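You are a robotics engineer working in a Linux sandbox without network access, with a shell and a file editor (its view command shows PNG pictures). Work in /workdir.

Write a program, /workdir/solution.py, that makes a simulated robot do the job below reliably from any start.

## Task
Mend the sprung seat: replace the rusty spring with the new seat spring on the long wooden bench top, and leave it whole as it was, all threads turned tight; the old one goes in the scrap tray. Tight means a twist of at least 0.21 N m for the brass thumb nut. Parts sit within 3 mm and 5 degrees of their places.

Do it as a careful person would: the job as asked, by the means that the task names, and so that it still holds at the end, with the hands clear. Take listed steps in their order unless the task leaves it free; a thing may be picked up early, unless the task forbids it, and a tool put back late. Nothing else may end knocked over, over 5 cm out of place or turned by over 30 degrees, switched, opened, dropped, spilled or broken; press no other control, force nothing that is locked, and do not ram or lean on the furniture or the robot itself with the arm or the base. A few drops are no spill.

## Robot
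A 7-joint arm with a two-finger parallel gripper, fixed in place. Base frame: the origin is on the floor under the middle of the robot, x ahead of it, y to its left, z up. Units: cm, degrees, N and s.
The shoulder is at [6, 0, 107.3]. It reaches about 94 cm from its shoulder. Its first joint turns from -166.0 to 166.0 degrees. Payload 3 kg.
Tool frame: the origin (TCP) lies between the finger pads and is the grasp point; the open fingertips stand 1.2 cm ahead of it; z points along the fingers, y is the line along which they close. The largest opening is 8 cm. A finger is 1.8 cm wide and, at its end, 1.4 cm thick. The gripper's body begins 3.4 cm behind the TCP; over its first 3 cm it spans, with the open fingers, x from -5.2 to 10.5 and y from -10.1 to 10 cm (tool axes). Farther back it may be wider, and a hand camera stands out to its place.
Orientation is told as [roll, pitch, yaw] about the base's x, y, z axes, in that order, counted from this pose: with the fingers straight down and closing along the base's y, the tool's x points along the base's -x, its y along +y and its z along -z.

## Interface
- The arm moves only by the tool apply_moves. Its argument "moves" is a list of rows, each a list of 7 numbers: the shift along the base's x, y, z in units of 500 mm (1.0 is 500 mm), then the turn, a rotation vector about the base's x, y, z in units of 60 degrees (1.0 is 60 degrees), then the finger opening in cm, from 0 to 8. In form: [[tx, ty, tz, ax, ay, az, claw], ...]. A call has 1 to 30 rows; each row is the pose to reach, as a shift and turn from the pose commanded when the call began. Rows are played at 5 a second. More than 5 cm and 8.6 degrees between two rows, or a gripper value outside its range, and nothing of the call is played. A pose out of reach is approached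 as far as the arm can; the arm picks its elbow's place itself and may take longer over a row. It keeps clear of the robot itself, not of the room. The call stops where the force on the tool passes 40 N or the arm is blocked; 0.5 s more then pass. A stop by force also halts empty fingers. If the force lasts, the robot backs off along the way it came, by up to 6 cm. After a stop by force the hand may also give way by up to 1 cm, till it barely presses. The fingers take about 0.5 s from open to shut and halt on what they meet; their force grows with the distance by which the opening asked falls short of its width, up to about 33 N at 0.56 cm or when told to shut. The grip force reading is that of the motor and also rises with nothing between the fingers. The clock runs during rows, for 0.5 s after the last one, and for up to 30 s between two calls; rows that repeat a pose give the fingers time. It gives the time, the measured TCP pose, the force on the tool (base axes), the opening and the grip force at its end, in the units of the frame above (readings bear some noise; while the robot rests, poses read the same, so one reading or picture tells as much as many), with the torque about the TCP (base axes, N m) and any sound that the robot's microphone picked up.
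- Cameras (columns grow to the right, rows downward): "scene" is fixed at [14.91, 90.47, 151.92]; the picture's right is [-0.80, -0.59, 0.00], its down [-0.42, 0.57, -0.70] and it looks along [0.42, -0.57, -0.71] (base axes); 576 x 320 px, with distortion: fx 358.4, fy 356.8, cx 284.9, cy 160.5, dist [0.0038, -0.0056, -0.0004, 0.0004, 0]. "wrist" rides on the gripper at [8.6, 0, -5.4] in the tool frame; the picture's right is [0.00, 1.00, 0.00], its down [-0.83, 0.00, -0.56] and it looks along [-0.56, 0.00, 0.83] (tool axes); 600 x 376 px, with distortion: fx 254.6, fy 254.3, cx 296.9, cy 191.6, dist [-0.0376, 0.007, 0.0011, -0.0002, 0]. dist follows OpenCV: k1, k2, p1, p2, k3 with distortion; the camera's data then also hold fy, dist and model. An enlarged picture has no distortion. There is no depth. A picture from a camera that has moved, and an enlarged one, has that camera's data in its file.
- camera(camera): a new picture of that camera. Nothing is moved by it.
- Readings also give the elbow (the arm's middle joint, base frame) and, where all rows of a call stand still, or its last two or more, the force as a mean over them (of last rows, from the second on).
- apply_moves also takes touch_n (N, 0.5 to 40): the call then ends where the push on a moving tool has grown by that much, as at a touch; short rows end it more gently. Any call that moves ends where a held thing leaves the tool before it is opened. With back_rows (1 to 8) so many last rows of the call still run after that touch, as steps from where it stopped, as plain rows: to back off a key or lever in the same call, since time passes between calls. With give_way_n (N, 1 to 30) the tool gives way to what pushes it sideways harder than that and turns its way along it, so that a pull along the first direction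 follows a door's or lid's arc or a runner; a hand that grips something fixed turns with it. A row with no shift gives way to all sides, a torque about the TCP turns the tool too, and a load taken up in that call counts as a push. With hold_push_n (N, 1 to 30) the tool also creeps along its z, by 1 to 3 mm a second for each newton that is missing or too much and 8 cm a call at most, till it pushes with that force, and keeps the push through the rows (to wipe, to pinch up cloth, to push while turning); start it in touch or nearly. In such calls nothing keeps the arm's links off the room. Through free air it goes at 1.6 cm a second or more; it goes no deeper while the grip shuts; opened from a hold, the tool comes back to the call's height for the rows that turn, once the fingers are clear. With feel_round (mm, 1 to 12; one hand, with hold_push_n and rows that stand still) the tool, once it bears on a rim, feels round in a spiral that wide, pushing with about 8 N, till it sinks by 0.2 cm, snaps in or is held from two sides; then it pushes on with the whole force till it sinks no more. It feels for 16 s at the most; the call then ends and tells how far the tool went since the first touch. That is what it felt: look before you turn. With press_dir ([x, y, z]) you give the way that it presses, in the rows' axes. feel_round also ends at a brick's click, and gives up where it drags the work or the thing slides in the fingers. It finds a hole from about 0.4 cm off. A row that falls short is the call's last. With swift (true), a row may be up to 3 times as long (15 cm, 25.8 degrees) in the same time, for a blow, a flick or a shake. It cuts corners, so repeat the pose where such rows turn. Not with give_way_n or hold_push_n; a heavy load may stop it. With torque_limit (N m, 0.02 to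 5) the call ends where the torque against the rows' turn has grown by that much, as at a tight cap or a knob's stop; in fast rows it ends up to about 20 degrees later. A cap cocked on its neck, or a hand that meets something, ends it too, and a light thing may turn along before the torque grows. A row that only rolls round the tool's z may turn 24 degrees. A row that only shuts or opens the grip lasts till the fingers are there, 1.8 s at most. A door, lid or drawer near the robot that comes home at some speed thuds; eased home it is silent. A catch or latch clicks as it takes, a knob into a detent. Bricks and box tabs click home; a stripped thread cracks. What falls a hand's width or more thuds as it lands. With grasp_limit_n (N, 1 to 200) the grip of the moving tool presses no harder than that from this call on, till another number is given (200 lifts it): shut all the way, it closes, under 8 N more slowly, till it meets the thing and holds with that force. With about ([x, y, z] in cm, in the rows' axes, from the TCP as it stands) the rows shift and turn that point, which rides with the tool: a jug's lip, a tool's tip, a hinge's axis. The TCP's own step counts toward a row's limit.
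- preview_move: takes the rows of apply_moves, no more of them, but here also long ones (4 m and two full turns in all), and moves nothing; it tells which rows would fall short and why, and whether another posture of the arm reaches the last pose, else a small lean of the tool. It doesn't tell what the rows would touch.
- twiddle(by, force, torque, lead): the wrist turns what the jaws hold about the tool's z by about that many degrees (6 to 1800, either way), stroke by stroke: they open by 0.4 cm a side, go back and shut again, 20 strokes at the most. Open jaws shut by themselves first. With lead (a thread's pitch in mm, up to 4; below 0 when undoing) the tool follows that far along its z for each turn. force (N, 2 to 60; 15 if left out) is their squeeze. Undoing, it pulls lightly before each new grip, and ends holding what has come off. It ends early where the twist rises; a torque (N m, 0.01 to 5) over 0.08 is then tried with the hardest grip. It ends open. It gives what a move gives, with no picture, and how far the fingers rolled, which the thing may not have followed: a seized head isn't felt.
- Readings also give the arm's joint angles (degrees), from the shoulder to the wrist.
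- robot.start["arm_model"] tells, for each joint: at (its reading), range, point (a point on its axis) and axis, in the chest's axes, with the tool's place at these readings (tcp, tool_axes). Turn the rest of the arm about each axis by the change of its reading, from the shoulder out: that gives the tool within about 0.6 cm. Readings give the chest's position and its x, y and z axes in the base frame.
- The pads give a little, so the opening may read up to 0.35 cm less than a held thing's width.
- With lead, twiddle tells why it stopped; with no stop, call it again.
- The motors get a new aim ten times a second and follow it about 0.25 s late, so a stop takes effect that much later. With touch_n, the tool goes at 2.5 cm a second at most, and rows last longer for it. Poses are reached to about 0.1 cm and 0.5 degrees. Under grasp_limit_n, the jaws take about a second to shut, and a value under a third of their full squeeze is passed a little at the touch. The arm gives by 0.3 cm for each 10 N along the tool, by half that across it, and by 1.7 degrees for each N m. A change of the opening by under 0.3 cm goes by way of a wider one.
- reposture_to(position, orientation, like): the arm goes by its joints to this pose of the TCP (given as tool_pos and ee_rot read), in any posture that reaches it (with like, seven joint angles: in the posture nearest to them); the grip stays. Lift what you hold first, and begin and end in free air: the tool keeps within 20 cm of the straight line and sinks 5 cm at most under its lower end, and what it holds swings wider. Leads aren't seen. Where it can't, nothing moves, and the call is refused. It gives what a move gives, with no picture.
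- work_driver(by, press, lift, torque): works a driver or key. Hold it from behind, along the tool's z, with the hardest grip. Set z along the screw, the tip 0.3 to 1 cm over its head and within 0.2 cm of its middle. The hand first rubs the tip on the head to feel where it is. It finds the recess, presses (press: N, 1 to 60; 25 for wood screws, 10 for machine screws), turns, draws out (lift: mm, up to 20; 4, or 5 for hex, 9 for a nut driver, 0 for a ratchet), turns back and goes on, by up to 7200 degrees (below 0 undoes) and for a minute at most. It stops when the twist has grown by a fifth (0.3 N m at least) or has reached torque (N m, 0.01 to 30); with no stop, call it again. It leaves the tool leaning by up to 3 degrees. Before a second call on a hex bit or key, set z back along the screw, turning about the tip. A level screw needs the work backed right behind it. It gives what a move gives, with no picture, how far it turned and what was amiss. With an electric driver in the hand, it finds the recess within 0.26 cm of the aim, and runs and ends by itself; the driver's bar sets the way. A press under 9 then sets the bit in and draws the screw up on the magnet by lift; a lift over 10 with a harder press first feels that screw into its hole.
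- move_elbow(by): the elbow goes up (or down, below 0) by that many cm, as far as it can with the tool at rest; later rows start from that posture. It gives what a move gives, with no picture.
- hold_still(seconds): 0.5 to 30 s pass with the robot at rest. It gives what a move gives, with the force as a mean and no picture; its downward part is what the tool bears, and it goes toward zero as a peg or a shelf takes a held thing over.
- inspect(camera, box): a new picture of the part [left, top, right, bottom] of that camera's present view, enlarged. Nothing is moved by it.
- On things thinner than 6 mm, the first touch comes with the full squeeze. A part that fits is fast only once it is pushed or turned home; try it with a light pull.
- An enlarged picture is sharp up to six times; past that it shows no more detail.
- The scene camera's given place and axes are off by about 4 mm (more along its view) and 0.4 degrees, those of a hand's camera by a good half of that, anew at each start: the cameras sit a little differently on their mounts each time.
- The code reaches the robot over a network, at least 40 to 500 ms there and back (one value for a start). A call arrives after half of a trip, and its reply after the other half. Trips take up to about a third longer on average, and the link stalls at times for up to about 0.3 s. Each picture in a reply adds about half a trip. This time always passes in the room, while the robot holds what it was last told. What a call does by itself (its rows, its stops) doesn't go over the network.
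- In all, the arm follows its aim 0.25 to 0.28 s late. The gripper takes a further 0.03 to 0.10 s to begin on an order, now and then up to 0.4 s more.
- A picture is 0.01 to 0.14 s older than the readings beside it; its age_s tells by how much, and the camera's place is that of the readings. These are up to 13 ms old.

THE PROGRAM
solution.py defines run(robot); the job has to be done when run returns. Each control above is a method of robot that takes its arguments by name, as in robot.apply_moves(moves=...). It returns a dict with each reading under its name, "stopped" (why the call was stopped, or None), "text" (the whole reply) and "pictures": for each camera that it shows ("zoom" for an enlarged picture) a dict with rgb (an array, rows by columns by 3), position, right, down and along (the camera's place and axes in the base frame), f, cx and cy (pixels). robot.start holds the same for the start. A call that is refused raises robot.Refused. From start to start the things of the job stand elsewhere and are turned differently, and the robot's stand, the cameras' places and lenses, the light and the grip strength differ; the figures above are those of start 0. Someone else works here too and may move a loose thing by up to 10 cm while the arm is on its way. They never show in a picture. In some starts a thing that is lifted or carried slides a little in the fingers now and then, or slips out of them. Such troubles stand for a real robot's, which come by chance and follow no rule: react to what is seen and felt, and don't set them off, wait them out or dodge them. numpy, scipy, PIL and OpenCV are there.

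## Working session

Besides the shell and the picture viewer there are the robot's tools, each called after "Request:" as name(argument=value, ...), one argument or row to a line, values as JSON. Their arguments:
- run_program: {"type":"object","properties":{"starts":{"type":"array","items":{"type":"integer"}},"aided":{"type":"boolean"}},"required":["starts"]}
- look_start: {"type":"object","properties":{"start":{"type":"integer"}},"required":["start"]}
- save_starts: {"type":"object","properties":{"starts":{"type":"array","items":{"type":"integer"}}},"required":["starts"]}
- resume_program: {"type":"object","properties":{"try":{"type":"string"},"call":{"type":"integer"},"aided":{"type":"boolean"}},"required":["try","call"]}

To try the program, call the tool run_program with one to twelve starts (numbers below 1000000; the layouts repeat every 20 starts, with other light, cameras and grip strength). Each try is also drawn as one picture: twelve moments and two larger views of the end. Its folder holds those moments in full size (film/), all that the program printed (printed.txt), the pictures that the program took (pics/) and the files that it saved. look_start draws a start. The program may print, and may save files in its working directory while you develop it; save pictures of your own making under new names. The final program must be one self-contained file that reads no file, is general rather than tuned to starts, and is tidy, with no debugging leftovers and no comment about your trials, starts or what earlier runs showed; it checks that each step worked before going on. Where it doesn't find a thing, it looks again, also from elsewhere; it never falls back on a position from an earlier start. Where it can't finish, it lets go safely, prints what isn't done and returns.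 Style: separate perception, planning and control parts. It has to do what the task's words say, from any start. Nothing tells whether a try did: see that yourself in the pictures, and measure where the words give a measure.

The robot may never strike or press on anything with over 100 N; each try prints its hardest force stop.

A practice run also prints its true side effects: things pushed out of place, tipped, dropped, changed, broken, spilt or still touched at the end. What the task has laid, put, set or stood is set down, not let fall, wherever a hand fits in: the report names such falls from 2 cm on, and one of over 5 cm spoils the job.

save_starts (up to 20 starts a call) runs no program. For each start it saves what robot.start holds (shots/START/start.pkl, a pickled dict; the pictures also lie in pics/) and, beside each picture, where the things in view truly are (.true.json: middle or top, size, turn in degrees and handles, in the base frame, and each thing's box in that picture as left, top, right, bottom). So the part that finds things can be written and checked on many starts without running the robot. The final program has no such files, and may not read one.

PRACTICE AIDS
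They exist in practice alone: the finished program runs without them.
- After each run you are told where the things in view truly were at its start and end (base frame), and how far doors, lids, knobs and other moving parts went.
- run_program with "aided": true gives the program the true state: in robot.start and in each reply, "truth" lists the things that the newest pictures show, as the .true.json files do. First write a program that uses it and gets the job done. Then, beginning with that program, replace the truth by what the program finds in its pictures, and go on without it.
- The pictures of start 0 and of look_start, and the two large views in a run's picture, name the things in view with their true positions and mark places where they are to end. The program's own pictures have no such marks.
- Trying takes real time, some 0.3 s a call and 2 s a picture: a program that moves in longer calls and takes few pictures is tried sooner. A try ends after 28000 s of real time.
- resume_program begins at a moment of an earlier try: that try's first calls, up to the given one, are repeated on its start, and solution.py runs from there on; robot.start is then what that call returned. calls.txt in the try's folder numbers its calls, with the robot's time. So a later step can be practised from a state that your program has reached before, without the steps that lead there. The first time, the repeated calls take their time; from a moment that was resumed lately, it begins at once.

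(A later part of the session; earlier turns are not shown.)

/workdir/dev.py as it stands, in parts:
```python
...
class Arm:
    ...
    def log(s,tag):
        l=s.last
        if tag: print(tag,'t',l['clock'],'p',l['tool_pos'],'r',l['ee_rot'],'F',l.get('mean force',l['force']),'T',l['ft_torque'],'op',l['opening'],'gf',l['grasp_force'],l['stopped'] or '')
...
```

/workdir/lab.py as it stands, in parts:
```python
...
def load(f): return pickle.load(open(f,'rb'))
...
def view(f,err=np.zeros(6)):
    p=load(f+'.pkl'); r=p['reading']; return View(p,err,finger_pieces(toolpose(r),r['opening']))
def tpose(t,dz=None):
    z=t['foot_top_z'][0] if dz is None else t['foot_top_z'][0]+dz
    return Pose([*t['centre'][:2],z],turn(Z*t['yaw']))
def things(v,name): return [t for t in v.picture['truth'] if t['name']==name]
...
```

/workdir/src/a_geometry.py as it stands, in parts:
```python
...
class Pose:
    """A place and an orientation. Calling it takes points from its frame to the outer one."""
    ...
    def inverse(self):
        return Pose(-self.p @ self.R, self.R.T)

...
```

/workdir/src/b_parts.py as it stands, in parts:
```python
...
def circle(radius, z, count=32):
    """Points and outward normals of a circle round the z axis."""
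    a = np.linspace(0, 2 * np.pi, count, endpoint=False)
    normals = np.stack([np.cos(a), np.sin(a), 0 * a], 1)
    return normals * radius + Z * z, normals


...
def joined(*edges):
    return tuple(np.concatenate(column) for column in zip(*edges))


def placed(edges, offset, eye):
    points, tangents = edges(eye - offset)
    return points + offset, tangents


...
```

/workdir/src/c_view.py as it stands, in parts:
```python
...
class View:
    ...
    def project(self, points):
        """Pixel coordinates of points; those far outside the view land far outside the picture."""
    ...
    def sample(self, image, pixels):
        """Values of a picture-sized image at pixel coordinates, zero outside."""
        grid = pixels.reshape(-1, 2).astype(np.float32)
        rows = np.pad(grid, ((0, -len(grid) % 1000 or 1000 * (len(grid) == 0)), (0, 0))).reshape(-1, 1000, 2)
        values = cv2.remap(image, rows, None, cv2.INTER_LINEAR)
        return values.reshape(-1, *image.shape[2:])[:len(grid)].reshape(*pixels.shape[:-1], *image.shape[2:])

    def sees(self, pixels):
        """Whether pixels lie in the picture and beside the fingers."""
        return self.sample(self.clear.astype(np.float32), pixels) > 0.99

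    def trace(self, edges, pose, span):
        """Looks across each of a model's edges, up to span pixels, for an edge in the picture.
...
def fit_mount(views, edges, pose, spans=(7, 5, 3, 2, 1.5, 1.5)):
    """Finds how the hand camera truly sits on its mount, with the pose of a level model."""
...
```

```bash
cd /workdir; cat lab.py t5.py dev.py solution.py
```

```text
import pickle,glob,sys,time
def build(files): return ''.join(open(f).read() for f in files)
exec(build(sorted(glob.glob('/workdir/src/[a-c]_*.py'))))
R0=np.diag([-1.,1.,-1.])
def load(f): return pickle.load(open(f,'rb'))
def toolpose(r): return Pose(r['tool_pos'],Rotation.from_euler('xyz',r['ee_rot'],degrees=True).as_matrix()@R0)
def view(f,err=np.zeros(6)):
    p=load(f+'.pkl'); r=p['reading']; return View(p,err,finger_pieces(toolpose(r),r['opening']))
def tpose(t,dz=None):
    z=t['foot_top_z'][0] if dz is None else t['foot_top_z'][0]+dz
    return Pose([*t['centre'][:2],z],turn(Z*t['yaw']))
def things(v,name): return [t for t in v.picture['truth'] if t['name']==name]
def draw(v,edges,pose,S=3,crop=True,pad=15):
    im=cv2.resize(v.picture['rgb'],None,fx=S,fy=S,interpolation=cv2.INTER_CUBIC)
    pts,n,found,w=v.trace(edges,pose,2); uv=v.project(pose(pts))
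    for a,b,k in zip(uv,found,w):
        cv2.circle(im,tuple(int(q) for q in np.round((a+.5)*S-.5)),1,(0,255,255) if k>.5 and np.linalg.norm(a-b)<1.2 else (255,0,255),-1)
    cs,_=cv2.findContours(cv2.resize(1-v.clear,None,fx=S,fy=S,interpolation=0),cv2.RETR_LIST,cv2.CHAIN_APPROX_NONE); cv2.drawContours(im,cs,-1,(255,0,0),1)
    if crop and len(uv):
        lo=np.maximum((uv.min(0)-pad)*S,0).astype(int); hi=((uv.max(0)+pad)*S).astype(int); im=im[lo[1]:hi[1],lo[0]:hi[0]]
    return im
def sheet(ims,cols,f='tmp/a.png',size=None):
    if size: ims=[cv2.resize(i,None,fx=min(size[0]/i.shape[1],size[1]/i.shape[0]),fy=min(size[0]/i.shape[1],size[1]/i.shape[0]),interpolation=cv2.INTER_AREA) for i in ims]
    w=max(i.shape[1] for i in ims); h=max(i.shape[0] for i in ims); M=np.zeros((h*((len(ims)+cols-1)//cols),w*cols,3),np.uint8)
    for k,i in enumerate(ims): M[k//cols*h:k//cols*h+i.shape[0],k%cols*w:k%cols*w+i.shape[1]]=i
    cv2.imwrite(f,M[:,:,::-1])
np.set_printoptions(precision=3,suppress=True,linewidth=170)
from lab import *
import lab
data=[]
for s in (0,2,4,5,8,11,17,19):
    vs=[view(f'runs/015_start{s}/{n}') for n in 'sv1 c0 c1 c2 c3 c4 c6 n0 n1'.split()]
    T=tpose(things(vs[0],'sprung seat')[0],5.6); t0=time.time()
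    err,pose=fit_mount(vs,whole_seat_edges,T)
    print(s,err,pose.p-T.p,round(pose.yaw-T.yaw,2),np.array([v.support(whole_seat_edges,pose)[0] for v in vs]).round(2),round(time.time()-t0,1))
    data.append((vs,pose,err))
vs,pose,err=data[3]
sheet([draw(vs[k],whole_seat_edges,pose,2,False) for k in(1,7)],1)
pickle.dump({s:(d[2],d[1].p,d[1].R) for s,d in zip((0,2,4,5,8,11,17,19),data)},open('tmp/cal.pkl','wb'))
import numpy as np, cv2, pickle, time
from scipy.spatial.transform import Rotation as Rot
R0=np.diag([-1.,1.,-1.])
def rot_of(rpy): return Rot.from_euler('xyz',rpy,degrees=True).as_matrix()@R0
def extra(r):
    return ' | '.join(l for l in r['text'].split('\n') if not l.startswith(('chest','elbow','clock','truth')))
class Arm:
    def __init__(s,robot):
        s.r=robot; s.last=robot.start; s.sync(); s.claw=min(8,s.last['opening']) if s.last['grasp_force']<3 else 0; s.n=0
    def sync(s):
        s.p=np.array(s.last['tool_pos'],float); s.R=rot_of(s.last['ee_rot'])
    @property
    def pos(s): return np.array(s.last['tool_pos'],float)
    def log(s,tag):
        l=s.last
        if tag: print(tag,'t',l['clock'],'p',l['tool_pos'],'r',l['ee_rot'],'F',l.get('mean force',l['force']),'T',l['ft_torque'],'op',l['opening'],'gf',l['grasp_force'],l['stopped'] or '')
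    def play(s,rows,p,R,tag,**kw):
        s.last=s.r.apply_moves(moves=[[float(v) for v in r] for r in rows],**kw)
        s.p=p; s.R=R
        if s.last['stopped'] or 'hold_push_n' in kw or np.linalg.norm(s.pos-p)>.6 or Rot.from_matrix(rot_of(s.last['ee_rot'])@R.T).magnitude()>.05: s.sync()
        s.log(tag); return s.last
    def go(s,p=None,rpy=None,claw=None,step=4.5,astep=8,hold=0,tag='',R=None,**kw):
        p=s.p if p is None else np.array(p,float)
        if R is None: R=s.R if rpy is None else rot_of(rpy)
        if claw is not None: s.claw=claw
        d=p-s.p; rv=Rot.from_matrix(R@s.R.T).as_rotvec(degrees=True)
        n=max(1,int(np.ceil(max(np.linalg.norm(d)/step,np.linalg.norm(rv)/astep))))
        if n+hold>30:
            s.go(s.p+d/2,None,None,step,astep,0,tag,R=Rot.from_rotvec(rv/2,degrees=True).as_matrix()@s.R,**kw)
            if s.last['stopped']: return s.last
            return s.go(p,None,None,step,astep,hold,tag,R=R,**kw)
        rows=[[*(d*k/n/50),*(rv*k/n/60),s.claw] for k in list(range(1,n+1))+[n]*hold]
        return s.play(rows,p,R,tag,**kw)
    def fine(s,p,rpy=None,tag='fine'):
        p=np.array(p,float); s.go(p,rpy,step=2,hold=1,tag=tag)
        for k in range(3):
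            e=p-s.pos
            if np.abs(e).max()<.03: break
            s.go(s.p+e,hold=1,tag=tag+'+')
    def roll(a,deg,dz=0,claw=None,per=22,hold=0,tag='',**kw):
        n=int(np.ceil(abs(deg)/per))
        if claw is not None: a.claw=claw
        rows=[[0,0,dz*k/n/50,0,0,deg*k/n/60,a.claw] for k in list(range(1,n+1))+[n]*hold]
        return a.play(rows,a.p+[0,0,dz],Rot.from_euler('z',deg,degrees=True).as_matrix()@a.R,tag,**kw)
    def save(s,pic,name):
        pic['reading']={k:v for k,v in s.last.items() if k not in('pictures','truth')}
        cv2.imwrite(name+'.png',pic['rgb'][:,:,::-1]); pickle.dump(pic,open(name+'.pkl','wb'))
    def snap(s,name,cam='wrist'):
        r=s.r.camera(camera=cam); s.pic=r['pictures'][cam]; s.pic['truth']=s.truth=r.get('truth'); s.save(s.pic,name); return r
    def zoom(s,P,half,name,cam='wrist',new=True):
        if new: s.snap(name+'_w',cam)
        pic=s.pic
        v=np.array(P)-pic['position']; z=v@pic['along']
        u=pic['cx']+pic['f']*(v@pic['right'])/z; w=pic['cy']+pic['f']*(v@pic['down'])/z; h=half*pic['f']/z
        H,W=pic['rgb'].shape[:2]
        box=[int(max(0,u-h)),int(max(0,w-h*.63)),int(min(W,u+h)),int(min(H,w+h*.63))]
        r=s.r.inspect(camera=cam,box=box); z=r['pictures']['zoom']; z['truth']=s.truth; s.save(z,name); return r
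    def tr(s,name): return [(t['centre'],t['yaw'],t['tilt']) for t in find(s.truth,name)]
def find(tr,name): return [t for t in tr if t['name']==name]
import numpy as np, cv2, pickle, time
from scipy.spatial.transform import Rotation as Rot
R0=np.diag([-1.,1.,-1.])
def rot_of(rpy): return Rot.from_euler('xyz',rpy,degrees=True).as_matrix()@R0
def extra(r):
    return ' | '.join(l for l in r['text'].split('\n') if not l.startswith(('chest','elbow','clock','truth')))
class Arm:
    def __init__(s,robot):
        s.r=robot; s.last=robot.start; s.sync(); s.claw=min(8,s.last['opening']) if s.last['grasp_force']<3 else 0; s.n=0
    def sync(s):
        s.p=np.array(s.last['tool_pos'],float); s.R=rot_of(s.last['ee_rot'])
    @property
    def pos(s): return np.array(s.last['tool_pos'],float)
    def log(s,tag):
        l=s.last
        if tag: print(tag,'t',l['clock'],'p',l['tool_pos'],'r',l['ee_rot'],'F',l.get('mean force',l['force']),'T',l['ft_torque'],'op',l['opening'],'gf',l['grasp_force'],l['stopped'] or '')
    def play(s,rows,p,R,tag,**kw):
        s.last=s.r.apply_moves(moves=[[float(v) for v in r] for r in rows],**kw)
        s.p=p; s.R=R
        if s.last['stopped'] or 'hold_push_n' in kw or np.linalg.norm(s.pos-p)>.6 or Rot.from_matrix(rot_of(s.last['ee_rot'])@R.T).magnitude()>.05: s.sync()
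        s.log(tag); return s.last
    def go(s,p=None,rpy=None,claw=None,step=4.5,astep=8,hold=0,tag='',R=None,**kw):
        p=s.p if p is None else np.array(p,float)
        if R is None: R=s.R if rpy is None else rot_of(rpy)
        if claw is not None: s.claw=claw
        d=p-s.p; rv=Rot.from_matrix(R@s.R.T).as_rotvec(degrees=True)
        n=max(1,int(np.ceil(max(np.linalg.norm(d)/step,np.linalg.norm(rv)/astep))))
        if n+hold>30:
            s.go(s.p+d/2,None,None,step,astep,0,tag,R=Rot.from_rotvec(rv/2,degrees=True).as_matrix()@s.R,**kw)
            if s.last['stopped']: return s.last
            return s.go(p,None,None,step,astep,hold,tag,R=R,**kw)
        rows=[[*(d*k/n/50),*(rv*k/n/60),s.claw] for k in list(range(1,n+1))+[n]*hold]
        return s.play(rows,p,R,tag,**kw)
    def fine(s,p,rpy=None,tag='fine'):
        p=np.array(p,float); s.go(p,rpy,step=2,hold=1,tag=tag)
        for k in range(3):
            e=p-s.pos
            if np.abs(e).max()<.03: break
            s.go(s.p+e,hold=1,tag=tag+'+')
    def roll(a,deg,dz=0,claw=None,per=22,hold=0,tag='',**kw):
        n=int(np.ceil(abs(deg)/per))
        if claw is not None: a.claw=claw
        rows=[[0,0,dz*k/n/50,0,0,deg*k/n/60,a.claw] for k in list(range(1,n+1))+[n]*hold]
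        return a.play(rows,a.p+[0,0,dz],Rot.from_euler('z',deg,degrees=True).as_matrix()@a.R,tag,**kw)
    def save(s,pic,name):
        pic['reading']={k:v for k,v in s.last.items() if k not in('pictures','truth')}
        cv2.imwrite(name+'.png',pic['rgb'][:,:,::-1]); pickle.dump(pic,open(name+'.pkl','wb'))
    def snap(s,name,cam='wrist'):
        r=s.r.camera(camera=cam); s.pic=r['pictures'][cam]; s.pic['truth']=s.truth=r.get('truth'); s.save(s.pic,name); return r
    def zoom(s,P,half,name,cam='wrist',new=True):
        if new: s.snap(name+'_w',cam)
        pic=s.pic
        v=np.array(P)-pic['position']; z=v@pic['along']
        u=pic['cx']+pic['f']*(v@pic['right'])/z; w=pic['cy']+pic['f']*(v@pic['down'])/z; h=half*pic['f']/z
        H,W=pic['rgb'].shape[:2]
        box=[int(max(0,u-h)),int(max(0,w-h*.63)),int(min(W,u+h)),int(min(H,w+h*.63))]
        r=s.r.inspect(camera=cam,box=box); z=r['pictures']['zoom']; z['truth']=s.truth; s.save(z,name); return r
    def tr(s,name): return [(t['centre'],t['yaw'],t['tilt']) for t in find(s.truth,name)]
def find(tr,name): return [t for t in tr if t['name']==name]
def run(robot):
    a=Arm(robot); tr=robot.start['truth']
    c=np.array(find(tr,'rusty spring')[0]['centre']); c[2]=0
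    sp=np.array([t for t in find(tr,'seat spring') if t['centre'][2]<78][0]['centre'])
    def look(name,p,rpy): a.go(p,rpy,8,hold=2); a.snap(name)
    look('sv0',[42,16,113],[0,0,0])
    look('sv1',c+[-10,0,104],[0,0,0])
    look('c0',c+[-3,0,95],[0,0,0])
    look('c1',c+[-8,0,95],[0,-22,0])
    look('c2',c+[0,-2,96],[0,0,-60])
    look('c3',c+[0,2,95],[0,0,75])
    look('c4',c+[0,0,98],[0,0,170])
    look('c5',c+[0,2,95],[0,0,75])
    look('c6',c+[-3,-6,96],[20,0,0])
    for i,n in enumerate(find(tr,'brass thumb nut')):
        look('n%d'%i,np.array(n['centre'])+[-1,0,6],[0,0,0])
    look('sv2',c+[-14,22,104],[0,0,20])
    u=sp[:2]-[6,0]; r=np.linalg.norm(u); u/=r; az=np.degrees(np.arctan2(u[1],u[0]))
    q=np.array([6,0])+u*min(r-5,74)
    look('s0',[*q,91],[0,0,az])
    if r<76:
        look('s1',sp+[0,0,7],[0,0,0])
        a.go(sp+[0,0,1.6],step=2,hold=1); a.go(claw=0,hold=2); a.go(sp+[0,0,5],step=2,hold=2); a.snap('h0')
        a.go(sp+[0,0,15],step=2); a.go(c+[0,0,92.5],step=3,hold=2); a.snap('h1')
        a.go(sp+[0,0,15],step=3); a.go(sp+[0,0,2.5],step=2,hold=1); a.go(sp+[0,0,1],step=.3,touch_n=5); a.go(claw=6,hold=1); a.go(sp+[0,0,16])
    look('sv3',c+[-14,-22,104],[0,0,-20])
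```

View /workdir/start0/pics/000_scene.png

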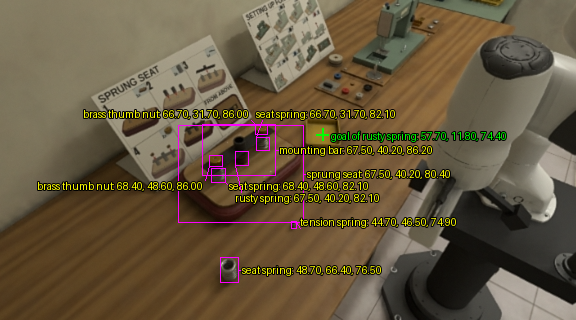

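```bash
cd /workdir; cat mont.py show.sh; ls runs/015_start2; python mont.py tmp/a.png 3 1 runs/015_start2/{sv0,sv1,c0,c1,n0,sv2,s0,s1,h0,h1,sv3,c4}.png; python - <<'E'
import pickle
p=pickle.load(open('runs/015_start2/sv0.pkl','rb'))
print({k:v for k,v in p.items() if k not in('rgb','truth')})
for t in p['truth']: print(t)
s=pickle.load(open('shots/2/start.pkl','rb')); print(s.keys()); print(s['text'])
E
```

```text
import sys
from PIL import Image
out=sys.argv[1]; cols=int(sys.argv[2]); sc=float(sys.argv[3]); ims=[Image.open(f).convert('RGB') for f in sys.argv[4:]]
ims=[i.resize((int(i.size[0]*sc),int(i.size[1]*sc)),Image.LANCZOS) for i in ims]
w=max(i.size[0] for i in ims); h=max(i.size[1] for i in ims)
M=Image.new('RGB',(w*cols,h*((len(ims)+cols-1)//cols)))
for k,i in enumerate(ims): M.paste(i,((k%cols)*w,(k//cols)*h))
M.save(out)
#!/bin/bash
d=$(ls -d runs/*_start* | tail -1); [ -n "$3" ] && d=$3
sed 's/; the commanded.*//; s/stopped in row/STOP/; s/the force on the tool changed by as much as was asked/touch/' $d/printed.txt | sed -n "${1:-1},${2:-60}p" | cut -c1-260
c0.pkl
c0.png
c1.pkl
c1.png
c2.pkl
c2.png
c3.pkl
c3.png
c4.pkl
c4.png
c5.pkl
c5.png
c6.pkl
c6.png
calls.txt
film.png
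h0.pkl
h0.png
h1.pkl
h1.png
n0.pkl
n0.png
n1.pkl
n1.png
printed.txt
s0.pkl
s0.png
s1.pkl
s1.png
solution.py
sv0.pkl
sv0.png
sv1.pkl
sv1.png
sv2.pkl
sv2.png
sv3.pkl
sv3.png
{'position': array([ 33.38,  16.09, 118.44]), 'right': array([ 9.e-04,  1.e+00, -2.e-03]), 'down': array([8.274e-01, 3.000e-04, 5.617e-01]), 'along': array([ 0.5617, -0.0022, -0.8274]), 'f': 254.6, 'cx': 296.9, 'cy': 191.6, 'fy': 254.3, 'dist': array([-0.0376,  0.007 ,  0.0011, -0.0002,  0.    ]), 'model': 'radial', 'age_s': 0.098, 'reading': {'stopped': None, 'text': "clock: 2.7\ntool_pos: [41.87, 16.18, 113.0]\nee_rot: [0.0, 0.0, 0.0]\nforce: [0.1, -0.3, 0.2]\nmean force: [-0.15, 1.06, 0.27]\nft_torque: [0.0, -0.01, 0.01]\nopening: 7.98\ngrasp_force: 0.1\njoint angles: [9.2, -30.3, 13.0, 139.1, 6.9, 70.8, 18.1]\nelbow: [-3.12, 0.27, 138.87]\njoints allow a turn about the tool's z of: [150.0, -290.0]\nchest position: [0.0, -0.02, 107.3]\nchest axes: [[1.0, 0.0, 0.0], [0.0, 1.0, 0.0], [0.0, 0.0, 1.0]]", 'clock': 2.7, 'tool_pos': [41.87, 16.18, 113.0], 'ee_rot': [0.0, 0.0, 0.0], 'force': [0.1, -0.3, 0.2], 'mean force': [-0.15, 1.06, 0.27], 'ft_torque': [0.0, -0.01, 0.01], 'opening': 7.98, 'grasp_force': 0.1, 'joint angles': [9.2, -30.3, 13.0, 139.1, 6.9, 70.8, 18.1], 'elbow': [-3.12, 0.27, 138.87], "joints allow a turn about the tool's z of": [150.0, -290.0], 'chest position': [0.0, -0.02, 107.3], 'chest axes': [[1.0, 0.0, 0.0], [0.0, 1.0, 0.0], [0.0, 0.0, 1.0]]}}
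{'name': 'sprung seat', 'centre': [63.2, 11.1, 80.4], 'size': [33.0, 23.0, 12.7], 'yaw': -93.0, 'tilt': 0, 'foot_top_z': [74.0, 86.7]}
{'name': 'seat spring', 'centre': [63.6, 19.6, 82.1], 'size': [3.7, 3.7, 5.0], 'yaw': -93.0, 'tilt': 0, 'foot_top_z': [79.6, 84.6]}
{'name': 'seat spring', 'centre': [64.3, 36.3, 76.5], 'size': [3.7, 3.7, 5.0], 'yaw': 111.0, 'tilt': 0, 'foot_top_z': [74.0, 79.0]}
{'name': 'seat spring', 'centre': [62.8, 2.6, 82.1], 'size': [3.7, 3.7, 5.0], 'yaw': -93.0, 'tilt': 0, 'foot_top_z': [79.6, 84.6]}
{'name': 'mounting bar', 'centre': [63.2, 11.1, 86.2], 'size': [23.6, 4.4, 3.2], 'yaw': -93.0, 'tilt': 0, 'foot_top_z': [84.6, 87.8]}
{'name': 'brass thumb nut', 'centre': [63.6, 19.6, 86.0], 'size': [3.2, 3.2, 1.8], 'yaw': -93.0, 'tilt': 0, 'foot_top_z': [85.1, 86.9]}
{'name': 'brass thumb nut', 'centre': [62.8, 2.6, 86.0], 'size': [3.2, 3.2, 1.8], 'yaw': -93.0, 'tilt': 0, 'foot_top_z': [85.1, 86.9]}
{'name': 'rusty spring', 'centre': [63.2, 11.1, 82.1], 'size': [3.7, 3.7, 5.0], 'yaw': -93.0, 'tilt': 0, 'foot_top_z': [79.6, 84.6]}
{'name': 'scrap tray', 'top': [69.7, -20.3, 74.4], 'size': [12.4, 10.4], 'yaw': -95.0}
{'name': 'tension spring', 'centre': [44.7, 16.5, 74.9], 'size': [1.4, 1.4, 1.8], 'yaw': -103.0, 'tilt': 0, 'foot_top_z': [74.0, 75.8]}
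dict_keys(['stopped', 'text', 'clock', 'tool_pos', 'ee_rot', 'force', 'ft_torque', 'opening', 'grasp_force', 'joint angles', 'elbow', 'chest position', 'chest axes', 'pictures', 'arm_model'])
clock: 0.0
tool_pos: [41.86, -17.37, 104.71]
ee_rot: [0.0, 0.0, 0.0]
force: [0.4, -0.4, 0.3]
ft_torque: [-0.01, 0.01, 0.0]
opening: 7.98
grasp_force: 0.2
joint angles: [-7.8, -25.7, -17.3, 147.5, -8.8, 57.5, -18.7]
elbow: [-0.77, -1.61, 139.05]
chest position: [0.0, -0.02, 107.3]
chest axes: [[1.0, 0.0, 0.0], [0.0, 1.0, 0.0], [0.0, 0.0, 1.0]]
```

View /workdir/tmp/a.png

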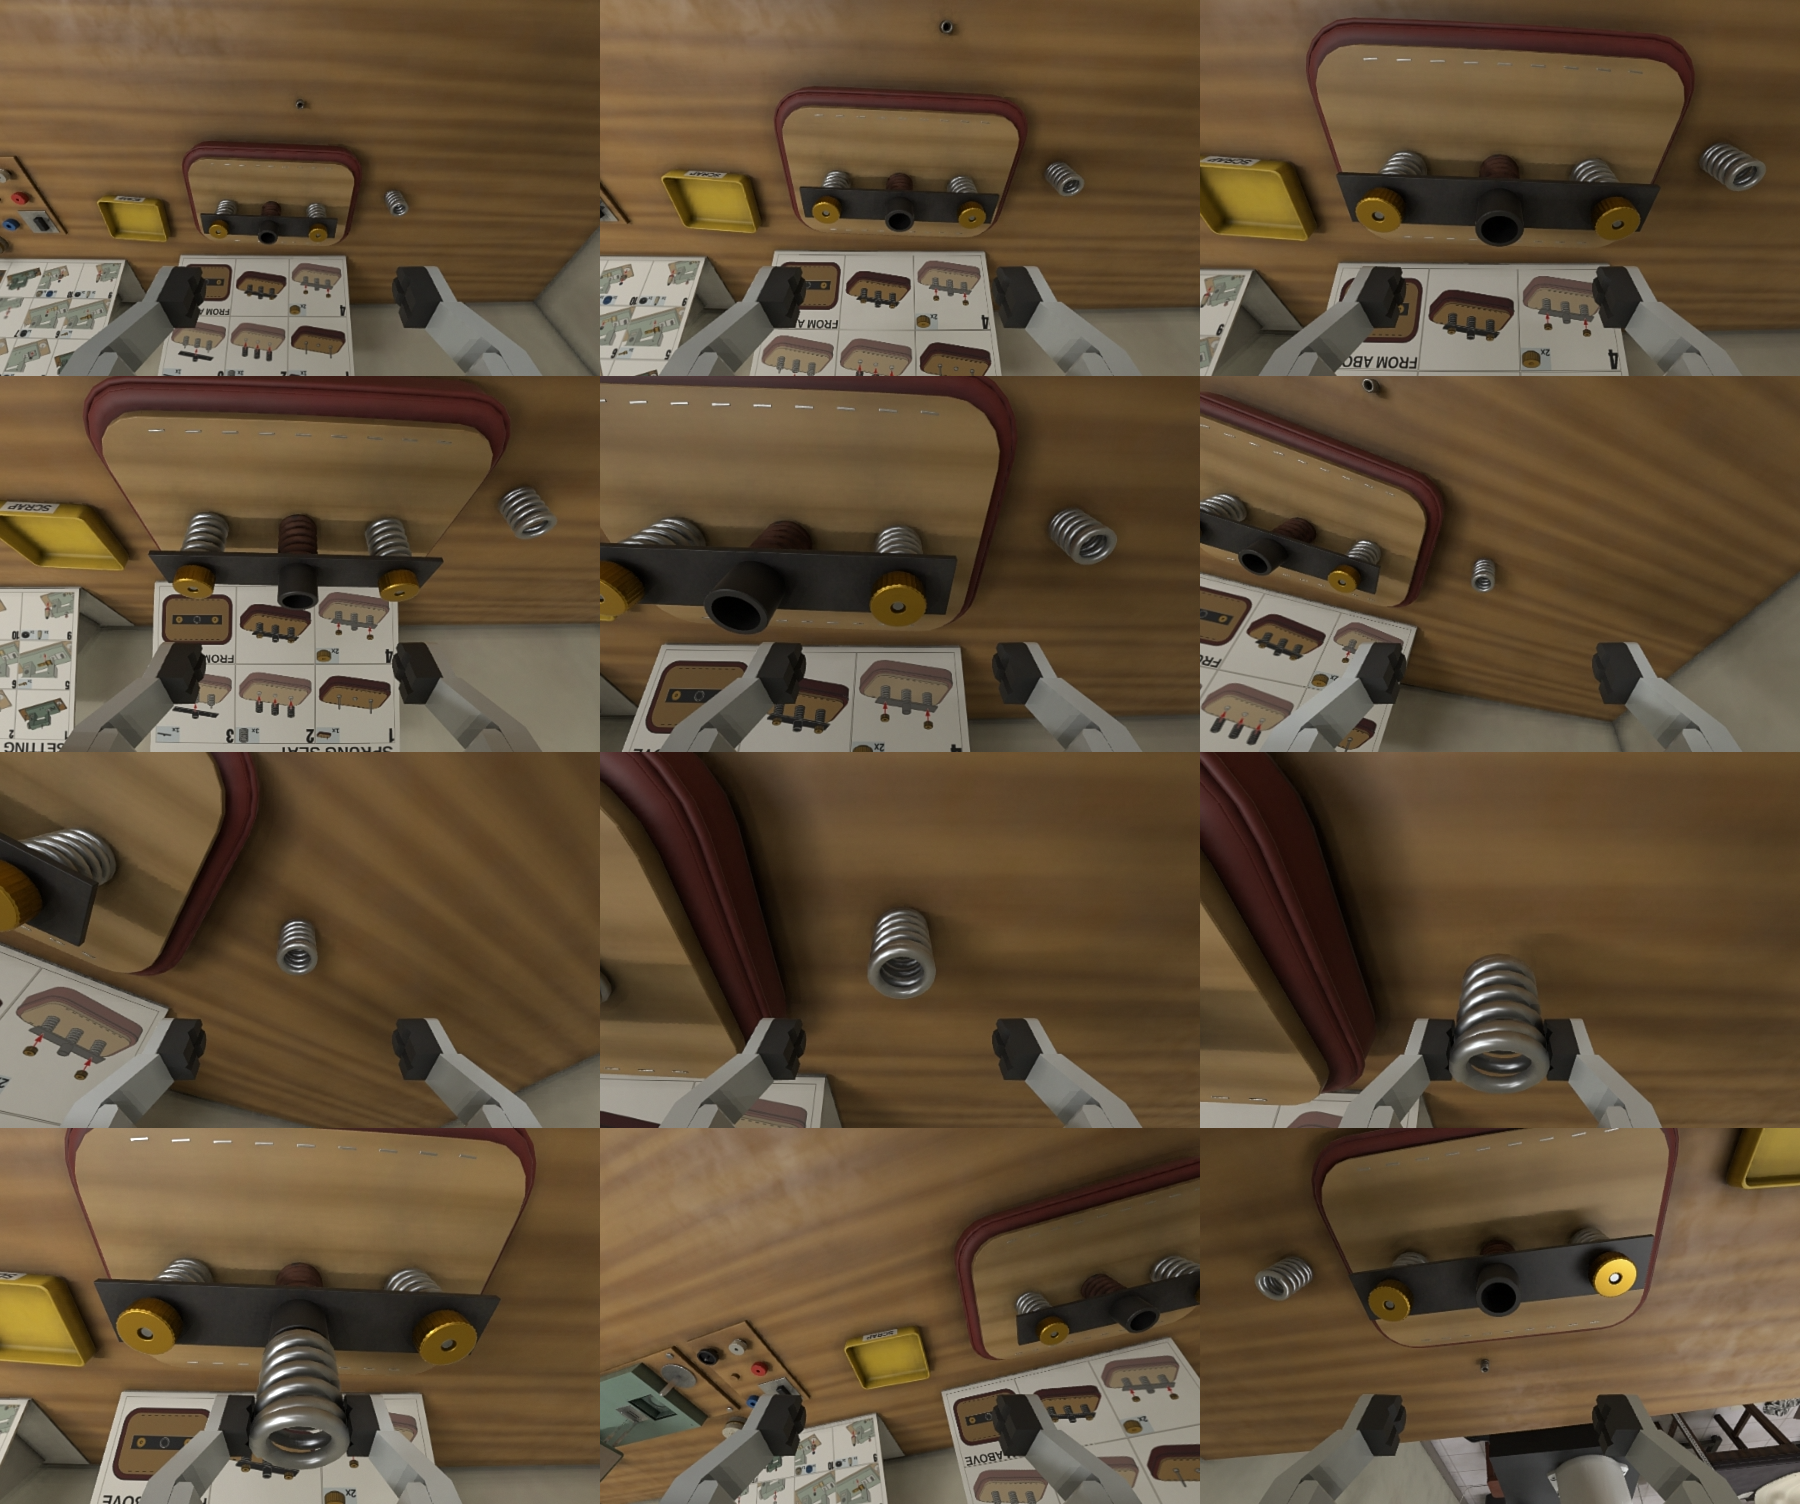

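```bash
cd /workdir; python - <<'E'
import json,pickle,glob,numpy as np
for s in range(20):
    st=pickle.load(open(f'shots/{s}/start.pkl','rb'))
    tr={}
    for f in glob.glob(f'shots/{s}/pics/*.true.json'):
        d=json.load(open(f)); L=d if isinstance(d,list) else d.get('things',d)
        for t in L:
            c=t.get('centre',t.get('top'))
            if t['name']=='seat spring' and c[2]>78: continue
            tr[t['name']]=(c[:2],t.get('yaw'))
    print(s,'tool',np.round(st['tool_pos']).astype(int).tolist(),' '.join(f"{k.split()[0][:4]}{v[0]}" + (f"y{v[1]:.0f}" if k in('sprung seat','scrap tray') else '') for k,v in tr.items() if k in('sprung seat','seat spring','scrap tray','tension spring')), [k for k in tr if k not in ('sprung seat','seat spring','scrap tray','tension spring','mounting bar','brass thumb nut','rusty spring')])
E
```

```text
0 tool [16, 49, 106] spru[67.5, 40.2]y-96 seat[48.7, 66.4] scra[57.7, 11.8]y-57 tens[44.7, 46.5] []
1 tool [47, 13, 104] spru[60.4, 9.4]y-86 seat[72.8, 35.8] scra[64.7, -19.3]y-58 tens[44.7, 16.5] []
2 tool [42, -17, 105] spru[63.2, 11.1]y-93 seat[64.3, 36.3] scra[69.7, -20.3]y-95 ['large bobbin', 'tension nut']
3 tool [42, 27, 112] spru[59.5, 15.5]y-93 seat[50.6, 39.5] scra[55.3, -11.8]y-122 tens[39.7, 21.5] []
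4 tool [30, 47, 112] spru[57.4, 23.8]y-98 seat[58.4, 45.6] scra[65.5, -8.8]y-101 tens[39.7, 26.5] []
5 tool [39, 12, 109] spru[60.6, 13.1]y-102 seat[65.8, 40.9] scra[65.0, -20.5]y-61 tens[39.7, 16.5] []
6 tool [56, 1, 110] spru[61.1, 10.9]y-94 seat[62.2, 34.8] scra[51.7, -23.8]y-120 tens[44.7, 11.5] ['leaflet']
7 tool [41, 20, 111] spru[60.3, 15.7]y-96 seat[51.1, 45.3] scra[53.1, -13.2]y-95 tens[39.7, 21.5] []
8 tool [37, -10, 108] spru[56.0, 26.3]y-98 seat[55.9, 51.4] scra[58.0, -12.1]y-108 ['large bobbin']
9 tool [48, -11, 107] spru[60.1, 3.6]y-87 seat[65.8, 26.2] scra[60.6, -26.3]y-94 tens[39.7, 11.5] []
10 tool [42, 28, 108] spru[57.4, 44.6]y-95 seat[53.1, 69.8] scra[62.8, 15.6]y-101 tens[39.7, 51.5] []
11 tool [52, -4, 109] spru[57.5, 6.2]y-79 seat[62.4, 35.4] scra[65.0, -21.5]y-77 tens[39.7, 11.5] ['leaflet']
12 tool [55, 1, 104] spru[61.5, 29.7]y-83 seat[66.4, 54.0] scra[54.4, -0.6]y-126 ['large bobbin', 'tension nut', 'bay cover plate', 'parts block', 'bobbin case']
13 tool [43, -9, 107] spru[57.4, 3.3]y-91 seat[60.0, 33.1] scra[59.0, -27.5]y-73 tens[39.7, 11.5] ['leaflet']
14 tool [18, 34, 102] spru[65.3, 19.7]y-79 seat[49.5, 56.2] scra[68.1, -9.6]y-100 tens[44.7, 26.5] []
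15 tool [37, -21, 107] spru[57.6, 17.4]y-97 seat[62.0, 39.2] scra[50.3, -13.5]y-66 ['large bobbin', 'tension nut', 'bobbin case', 'parts block']
16 tool [47, 11, 104] spru[60.3, 34.8]y-89 seat[57.0, 67.2] scra[53.8, 6.6]y-91 tens[39.7, 41.5] ['large bobbin', 'tension nut']
17 tool [51, -13, 102] spru[64.3, 39.1]y-102 seat[65.1, 65.1] scra[51.0, 11.1]y-79 ['large bobbin', 'bobbin case', 'tension nut', 'parts block', 'bay cover plate', 'reel collar']
18 tool [39, 28, 105] spru[60.7, 15.7]y-94 seat[50.6, 43.4] scra[55.5, -10.7]y-103 tens[44.7, 21.5] []
19 tool [35, 44, 108] spru[65.4, 11.1]y-84 seat[63.6, 36.0] scra[59.7, -20.1]y-59 tens[44.7, 16.5] []
```

```bash
cd /workdir; cat > t6.py <<'E'
from lab import *
import lab
cal=load('tmp/cal.pkl')
data=[]
for s in (0,2,4,5,8,11,17,19):
    vs=[view(f'runs/015_start{s}/{n}',cal[s][0]) for n in 'sv1 c0 c1 c2 c3 c4 c6 n0 n1'.split()]
    data.append([vs,Pose(cal[s][1],cal[s][2]),cal[s][0],s])
def score(edges):
    tot=0;n=0
    for vs,pose,err,s in data:
        for v in vs:
            pts,nn,found,w=v.trace(edges,pose,2.0)
            off=np.sum((v.project(pose(pts))-found)*nn,1)
            tot+=np.sum(w*np.exp(-off**2/(2*.5**2))); n+=len(pts)
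    return tot/n
nuts=lambda eye: joined(*[placed(nut_edges, np.array([x, 0, NUT_LEVEL]), eye) for x in (-STUD_X, STUD_X)])
bar=lambda eye: placed(bar_edges, Z*BAR_LEVEL, eye)
for it in range(2):
  for k,ed,st in [('pr',board_edges,.25),('pt',board_edges,.06),('pl',board_edges,.04),('pw',board_edges,.04),('nf',nuts,.03),('nh',nuts,.03),('nr',nuts,.03),('nz',nuts,.08),('bl',bar,.04),('bw',bar,.03),('sb',bar,.03),('so',bar,.03)]:
    v0=lab.DIM[k]; sc=[]
    for d in range(-3,4):
        lab.DIM[k]=v0+d*st; sc.append(score(ed))
    b=int(np.argmax(sc)); lab.DIM[k]=round(v0+(b-3)*st,3); print(k,v0,'->',lab.DIM[k],np.round(sc,3))
  for d in data:
    T=tpose(things(d[0][0],'sprung seat')[0],5.6)
    d[2],d[1]=fit_mount(d[0],whole_seat_edges,T); print(d[3],d[2],d[1].p-T.p)
E
time python t6.py
```

```text
pr 4.5 -> 4.25 [0.495 0.571 0.594 0.526 0.484 0.463 0.449]
pt 0.8 -> 0.86 [0.586 0.586 0.589 0.594 0.596 0.594 0.588]
pl 15.0 -> 15.0 [0.401 0.462 0.547 0.596 0.562 0.497 0.445]
pw 10.0 -> 10.0 [0.356 0.443 0.556 0.596 0.51  0.405 0.331]
nf 1.5 -> 1.5 [0.364 0.403 0.432 0.444 0.442 0.438 0.43 ]
nh 0.44 -> 0.44 [0.371 0.409 0.443 0.444 0.405 0.355 0.318]
nr 1.58 -> 1.52 [0.508 0.514 0.488 0.444 0.408 0.391 0.387]
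nz 0.4 -> 0.4 [0.415 0.421 0.457 0.514 0.501 0.437 0.403]
bl 11.8 -> 11.8 [0.521 0.535 0.558 0.568 0.549 0.53  0.521]
bw 2.2 -> 2.17 [0.426 0.531 0.601 0.568 0.451 0.347 0.293]
sb 1.2 -> 1.23 [0.485 0.504 0.544 0.601 0.628 0.592 0.534]
so 1.6 -> 1.66 [0.596 0.6   0.61  0.628 0.648 0.656 0.646]
0 [ 0.032 -0.08  -0.149 -0.061 -0.202  0.003] [-0.002  0.051 -0.083]
2 [-0.074 -0.22  -0.266 -0.028 -0.018  0.039] [ 0.012 -0.109 -0.1  ]
4 [-0.182 -0.004  0.064  0.023 -0.038  0.145] [-0.06  -0.036 -0.082]
5 [-0.129  0.141 -0.278  0.106  0.247 -0.295] [0.096 0.062 0.034]
8 [-0.048  0.025  0.191 -0.249 -0.106  0.001] [-0.069  0.079 -0.013]
11 [-0.062  0.144 -0.077  0.186  0.118  0.079] [-0.05   0.044 -0.075]
17 [ 0.036 -0.137  0.119 -0.059  0.258 -0.141] [ 0.129  0.083 -0.05 ]
19 [ 0.036 -0.006 -0.035 -0.253  0.264  0.1  ] [ 0.111  0.001 -0.092]
pr 4.25 -> 4.25 [0.486 0.48  0.541 0.591 0.524 0.479 0.458]
pt 0.86 -> 0.86 [0.575 0.577 0.584 0.591 0.587 0.573 0.56 ]
pl 15.0 -> 15.0 [0.41  0.476 0.558 0.591 0.545 0.474 0.424]
pw 10.0 -> 10.0 [0.362 0.461 0.572 0.591 0.485 0.373 0.308]
nf 1.5 -> 1.5 [0.45  0.488 0.518 0.528 0.527 0.523 0.514]
nh 0.44 -> 0.44 [0.446 0.485 0.527 0.528 0.482 0.427 0.392]
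nr 1.52 -> 1.52 [0.465 0.497 0.525 0.528 0.492 0.445 0.412]
nz 0.4 -> 0.4 [0.421 0.426 0.459 0.528 0.517 0.446 0.41 ]
bl 11.8 -> 11.8 [0.641 0.657 0.679 0.681 0.661 0.644 0.638]
bw 2.17 -> 2.17 [0.413 0.5   0.615 0.681 0.623 0.494 0.399]
sb 1.23 -> 1.23 [0.545 0.585 0.649 0.681 0.635 0.57  0.535]
so 1.66 -> 1.66 [0.631 0.648 0.67  0.681 0.672 0.653 0.637]
0 [ 0.032 -0.08  -0.149 -0.061 -0.202  0.003] [-0.002  0.051 -0.083]
2 [-0.074 -0.22  -0.266 -0.028 -0.018  0.039] [ 0.012 -0.109 -0.1  ]
4 [-0.182 -0.004  0.064  0.023 -0.038  0.145] [-0.06  -0.036 -0.082]
5 [-0.129  0.141 -0.278  0.106  0.247 -0.295] [0.096 0.062 0.034]
8 [-0.048  0.025  0.191 -0.249 -0.106  0.001] [-0.069  0.079 -0.013]
11 [-0.062  0.144 -0.077  0.186  0.118  0.079] [-0.05   0.044 -0.075]
17 [ 0.036 -0.137  0.119 -0.059  0.258 -0.141] [ 0.129  0.083 -0.05 ]
19 [ 0.036 -0.006 -0.035 -0.253  0.264  0.1  ] [ 0.111  0.001 -0.092]
real	0m22.342s
user	0m31.019s
sys	0m0.443s
```

```bash
cd /workdir; ls runs/008_start1/*.png | xargs -n1 basename | tr '\n' ' '; python mont.py tmp/a.png 3 1 runs/008_start1/{nutup0_w,nutpark0_w,stud_bar_w,barup_w,barpark_w,nobar_w,rustyup_w,tray_w,boss_w}.png
```

```text
barpark.png barpark_w.png barup.png barup_w.png boss.png boss_w.png film.png nobar.png nobar_w.png nutpark0.png nutpark0_w.png nutpark1.png nutpark1_w.png nutup0.png nutup0_w.png nutup1.png nutup1_w.png rusty.png rustyup.png rustyup_w.png stud.png stud_bar.png stud_bar_w.png tray.png tray_w.png 
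```

View /workdir/tmp/a.png

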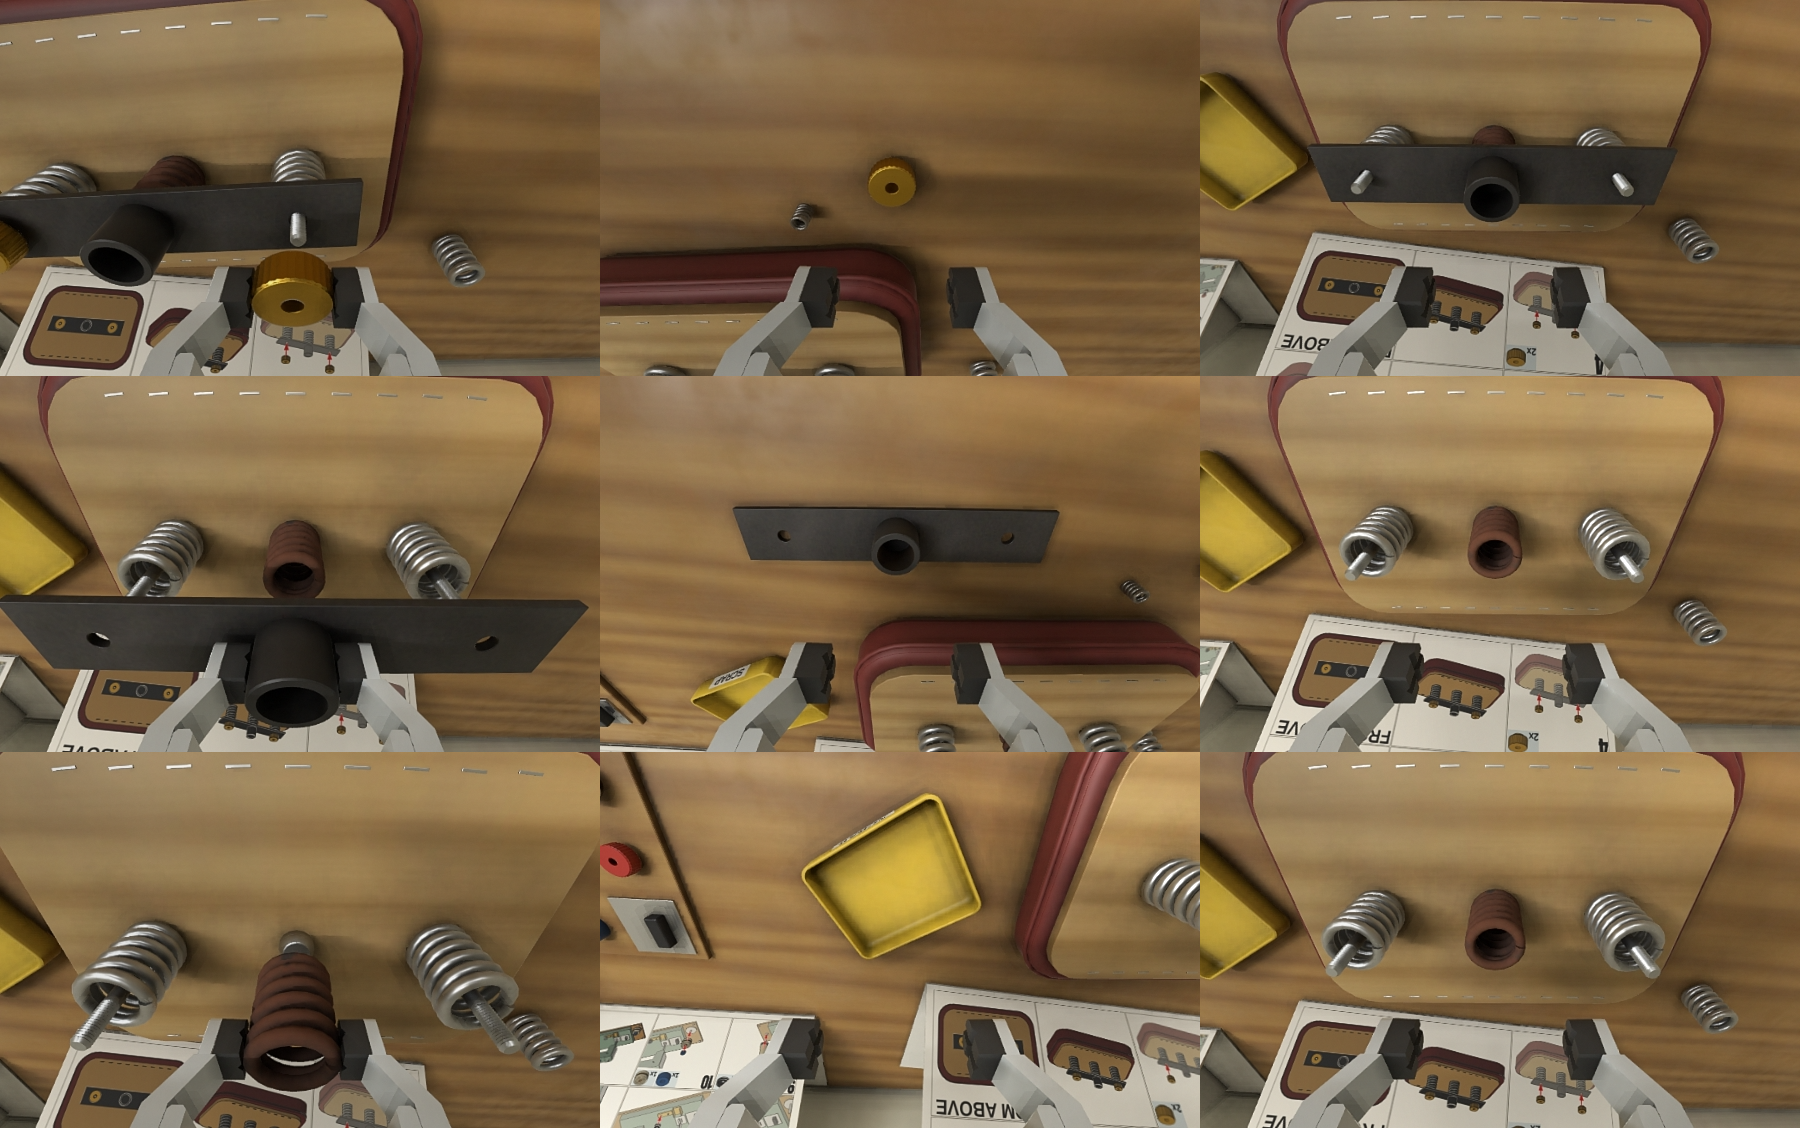

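```bash
cd /workdir; cat > t7.py <<'E'
from lab import *
cal=load('tmp/cal.pkl')
def feat(rgb):
    L=np.log(rgb+4); return np.stack([L[...,0]-L[...,1],L[...,2]-L[...,1],L[...,1]],-1)
for s in (0,2,4,5,8,11,17,19):
    seat=Pose(cal[s][1],cal[s][2]); acc={}
    vs=[view(f'runs/015_start{s}/{n}',cal[s][0]) for n in 'sv0 sv1 c0 c1 c2 c3 c4 c6 n0 n1 sv2 s0 sv3'.split()]
    ref=np.median(feat(vs[1].rgb)[:250].reshape(-1,3),0)
    rng=np.random.default_rng(0)
    for v in vs:
        F=feat(v.rgb)-ref.astype(np.float32)
        def add(k,P):
            uv=v.project(P); ok=v.sees(uv); acc.setdefault(k,[]).append(v.sample(F.astype(np.float32),uv)[ok])
        for x in(-8.5,8.5): add('nut',seat(circle(1.0,7.3)[0]+X*x))
        add('bar',seat(np.array([[x,y,5.5] for x in(-5,-4,4,5) for y in np.linspace(-1.5,1.5,8)])))
        u=seat.inverse()(v.camera.p)
        if u[1]<-9:
            add('rust',seat(np.array([[x,-1.5,z] for x in(-.7,0,.7) for z in np.linspace(.4,1.5,8)])))
            add('cush',seat(np.array([[x,-11.3,-2.5] for x in np.linspace(-11,11,30)])))
        add('board',seat(np.array([[x,y,0] for x in np.linspace(-11,11,10) for y in(-7,-6,-5)])))
        add('wood',np.array([[x,seat.p[1]+y,74] for x in np.arange(28,38,1.) for y in np.arange(-30,30,2.)]))
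        add('wood',np.array([[x,seat.p[1]+y,74] for x in np.arange(36,60,1.) for y in np.arange(42,55,2.)]))
        for t in things(v,'seat spring'):
            if t['centre'][2]<78: add('steel',tpose(t)(np.concatenate([circle(1.3,z)[0] for z in(1,2,3,4)])))
        for t in things(v,'scrap tray'): add('tray',np.array(t['top'])+np.concatenate([circle(r,2)[0] for r in(2,4.5)]))
    print(s,ref)
    for k,a in acc.items():
        a=np.concatenate(a); print('   ',k.ljust(6),*[np.percentile(a[:,i],[3,50,97]).round(2) for i in range(3)])
E
python t7.py | sort -s -k1,1
```

```text
Traceback (most recent call last):
  File "/workdir/t7.py", line 25, in <module>
    for t in things(v,'scrap tray'): add('tray',np.array(t['top'])+np.concatenate([circle(r,2)[0] for r in(2,4.5)]))
                                                         ~^^^^^^^
KeyError: 'top'
```

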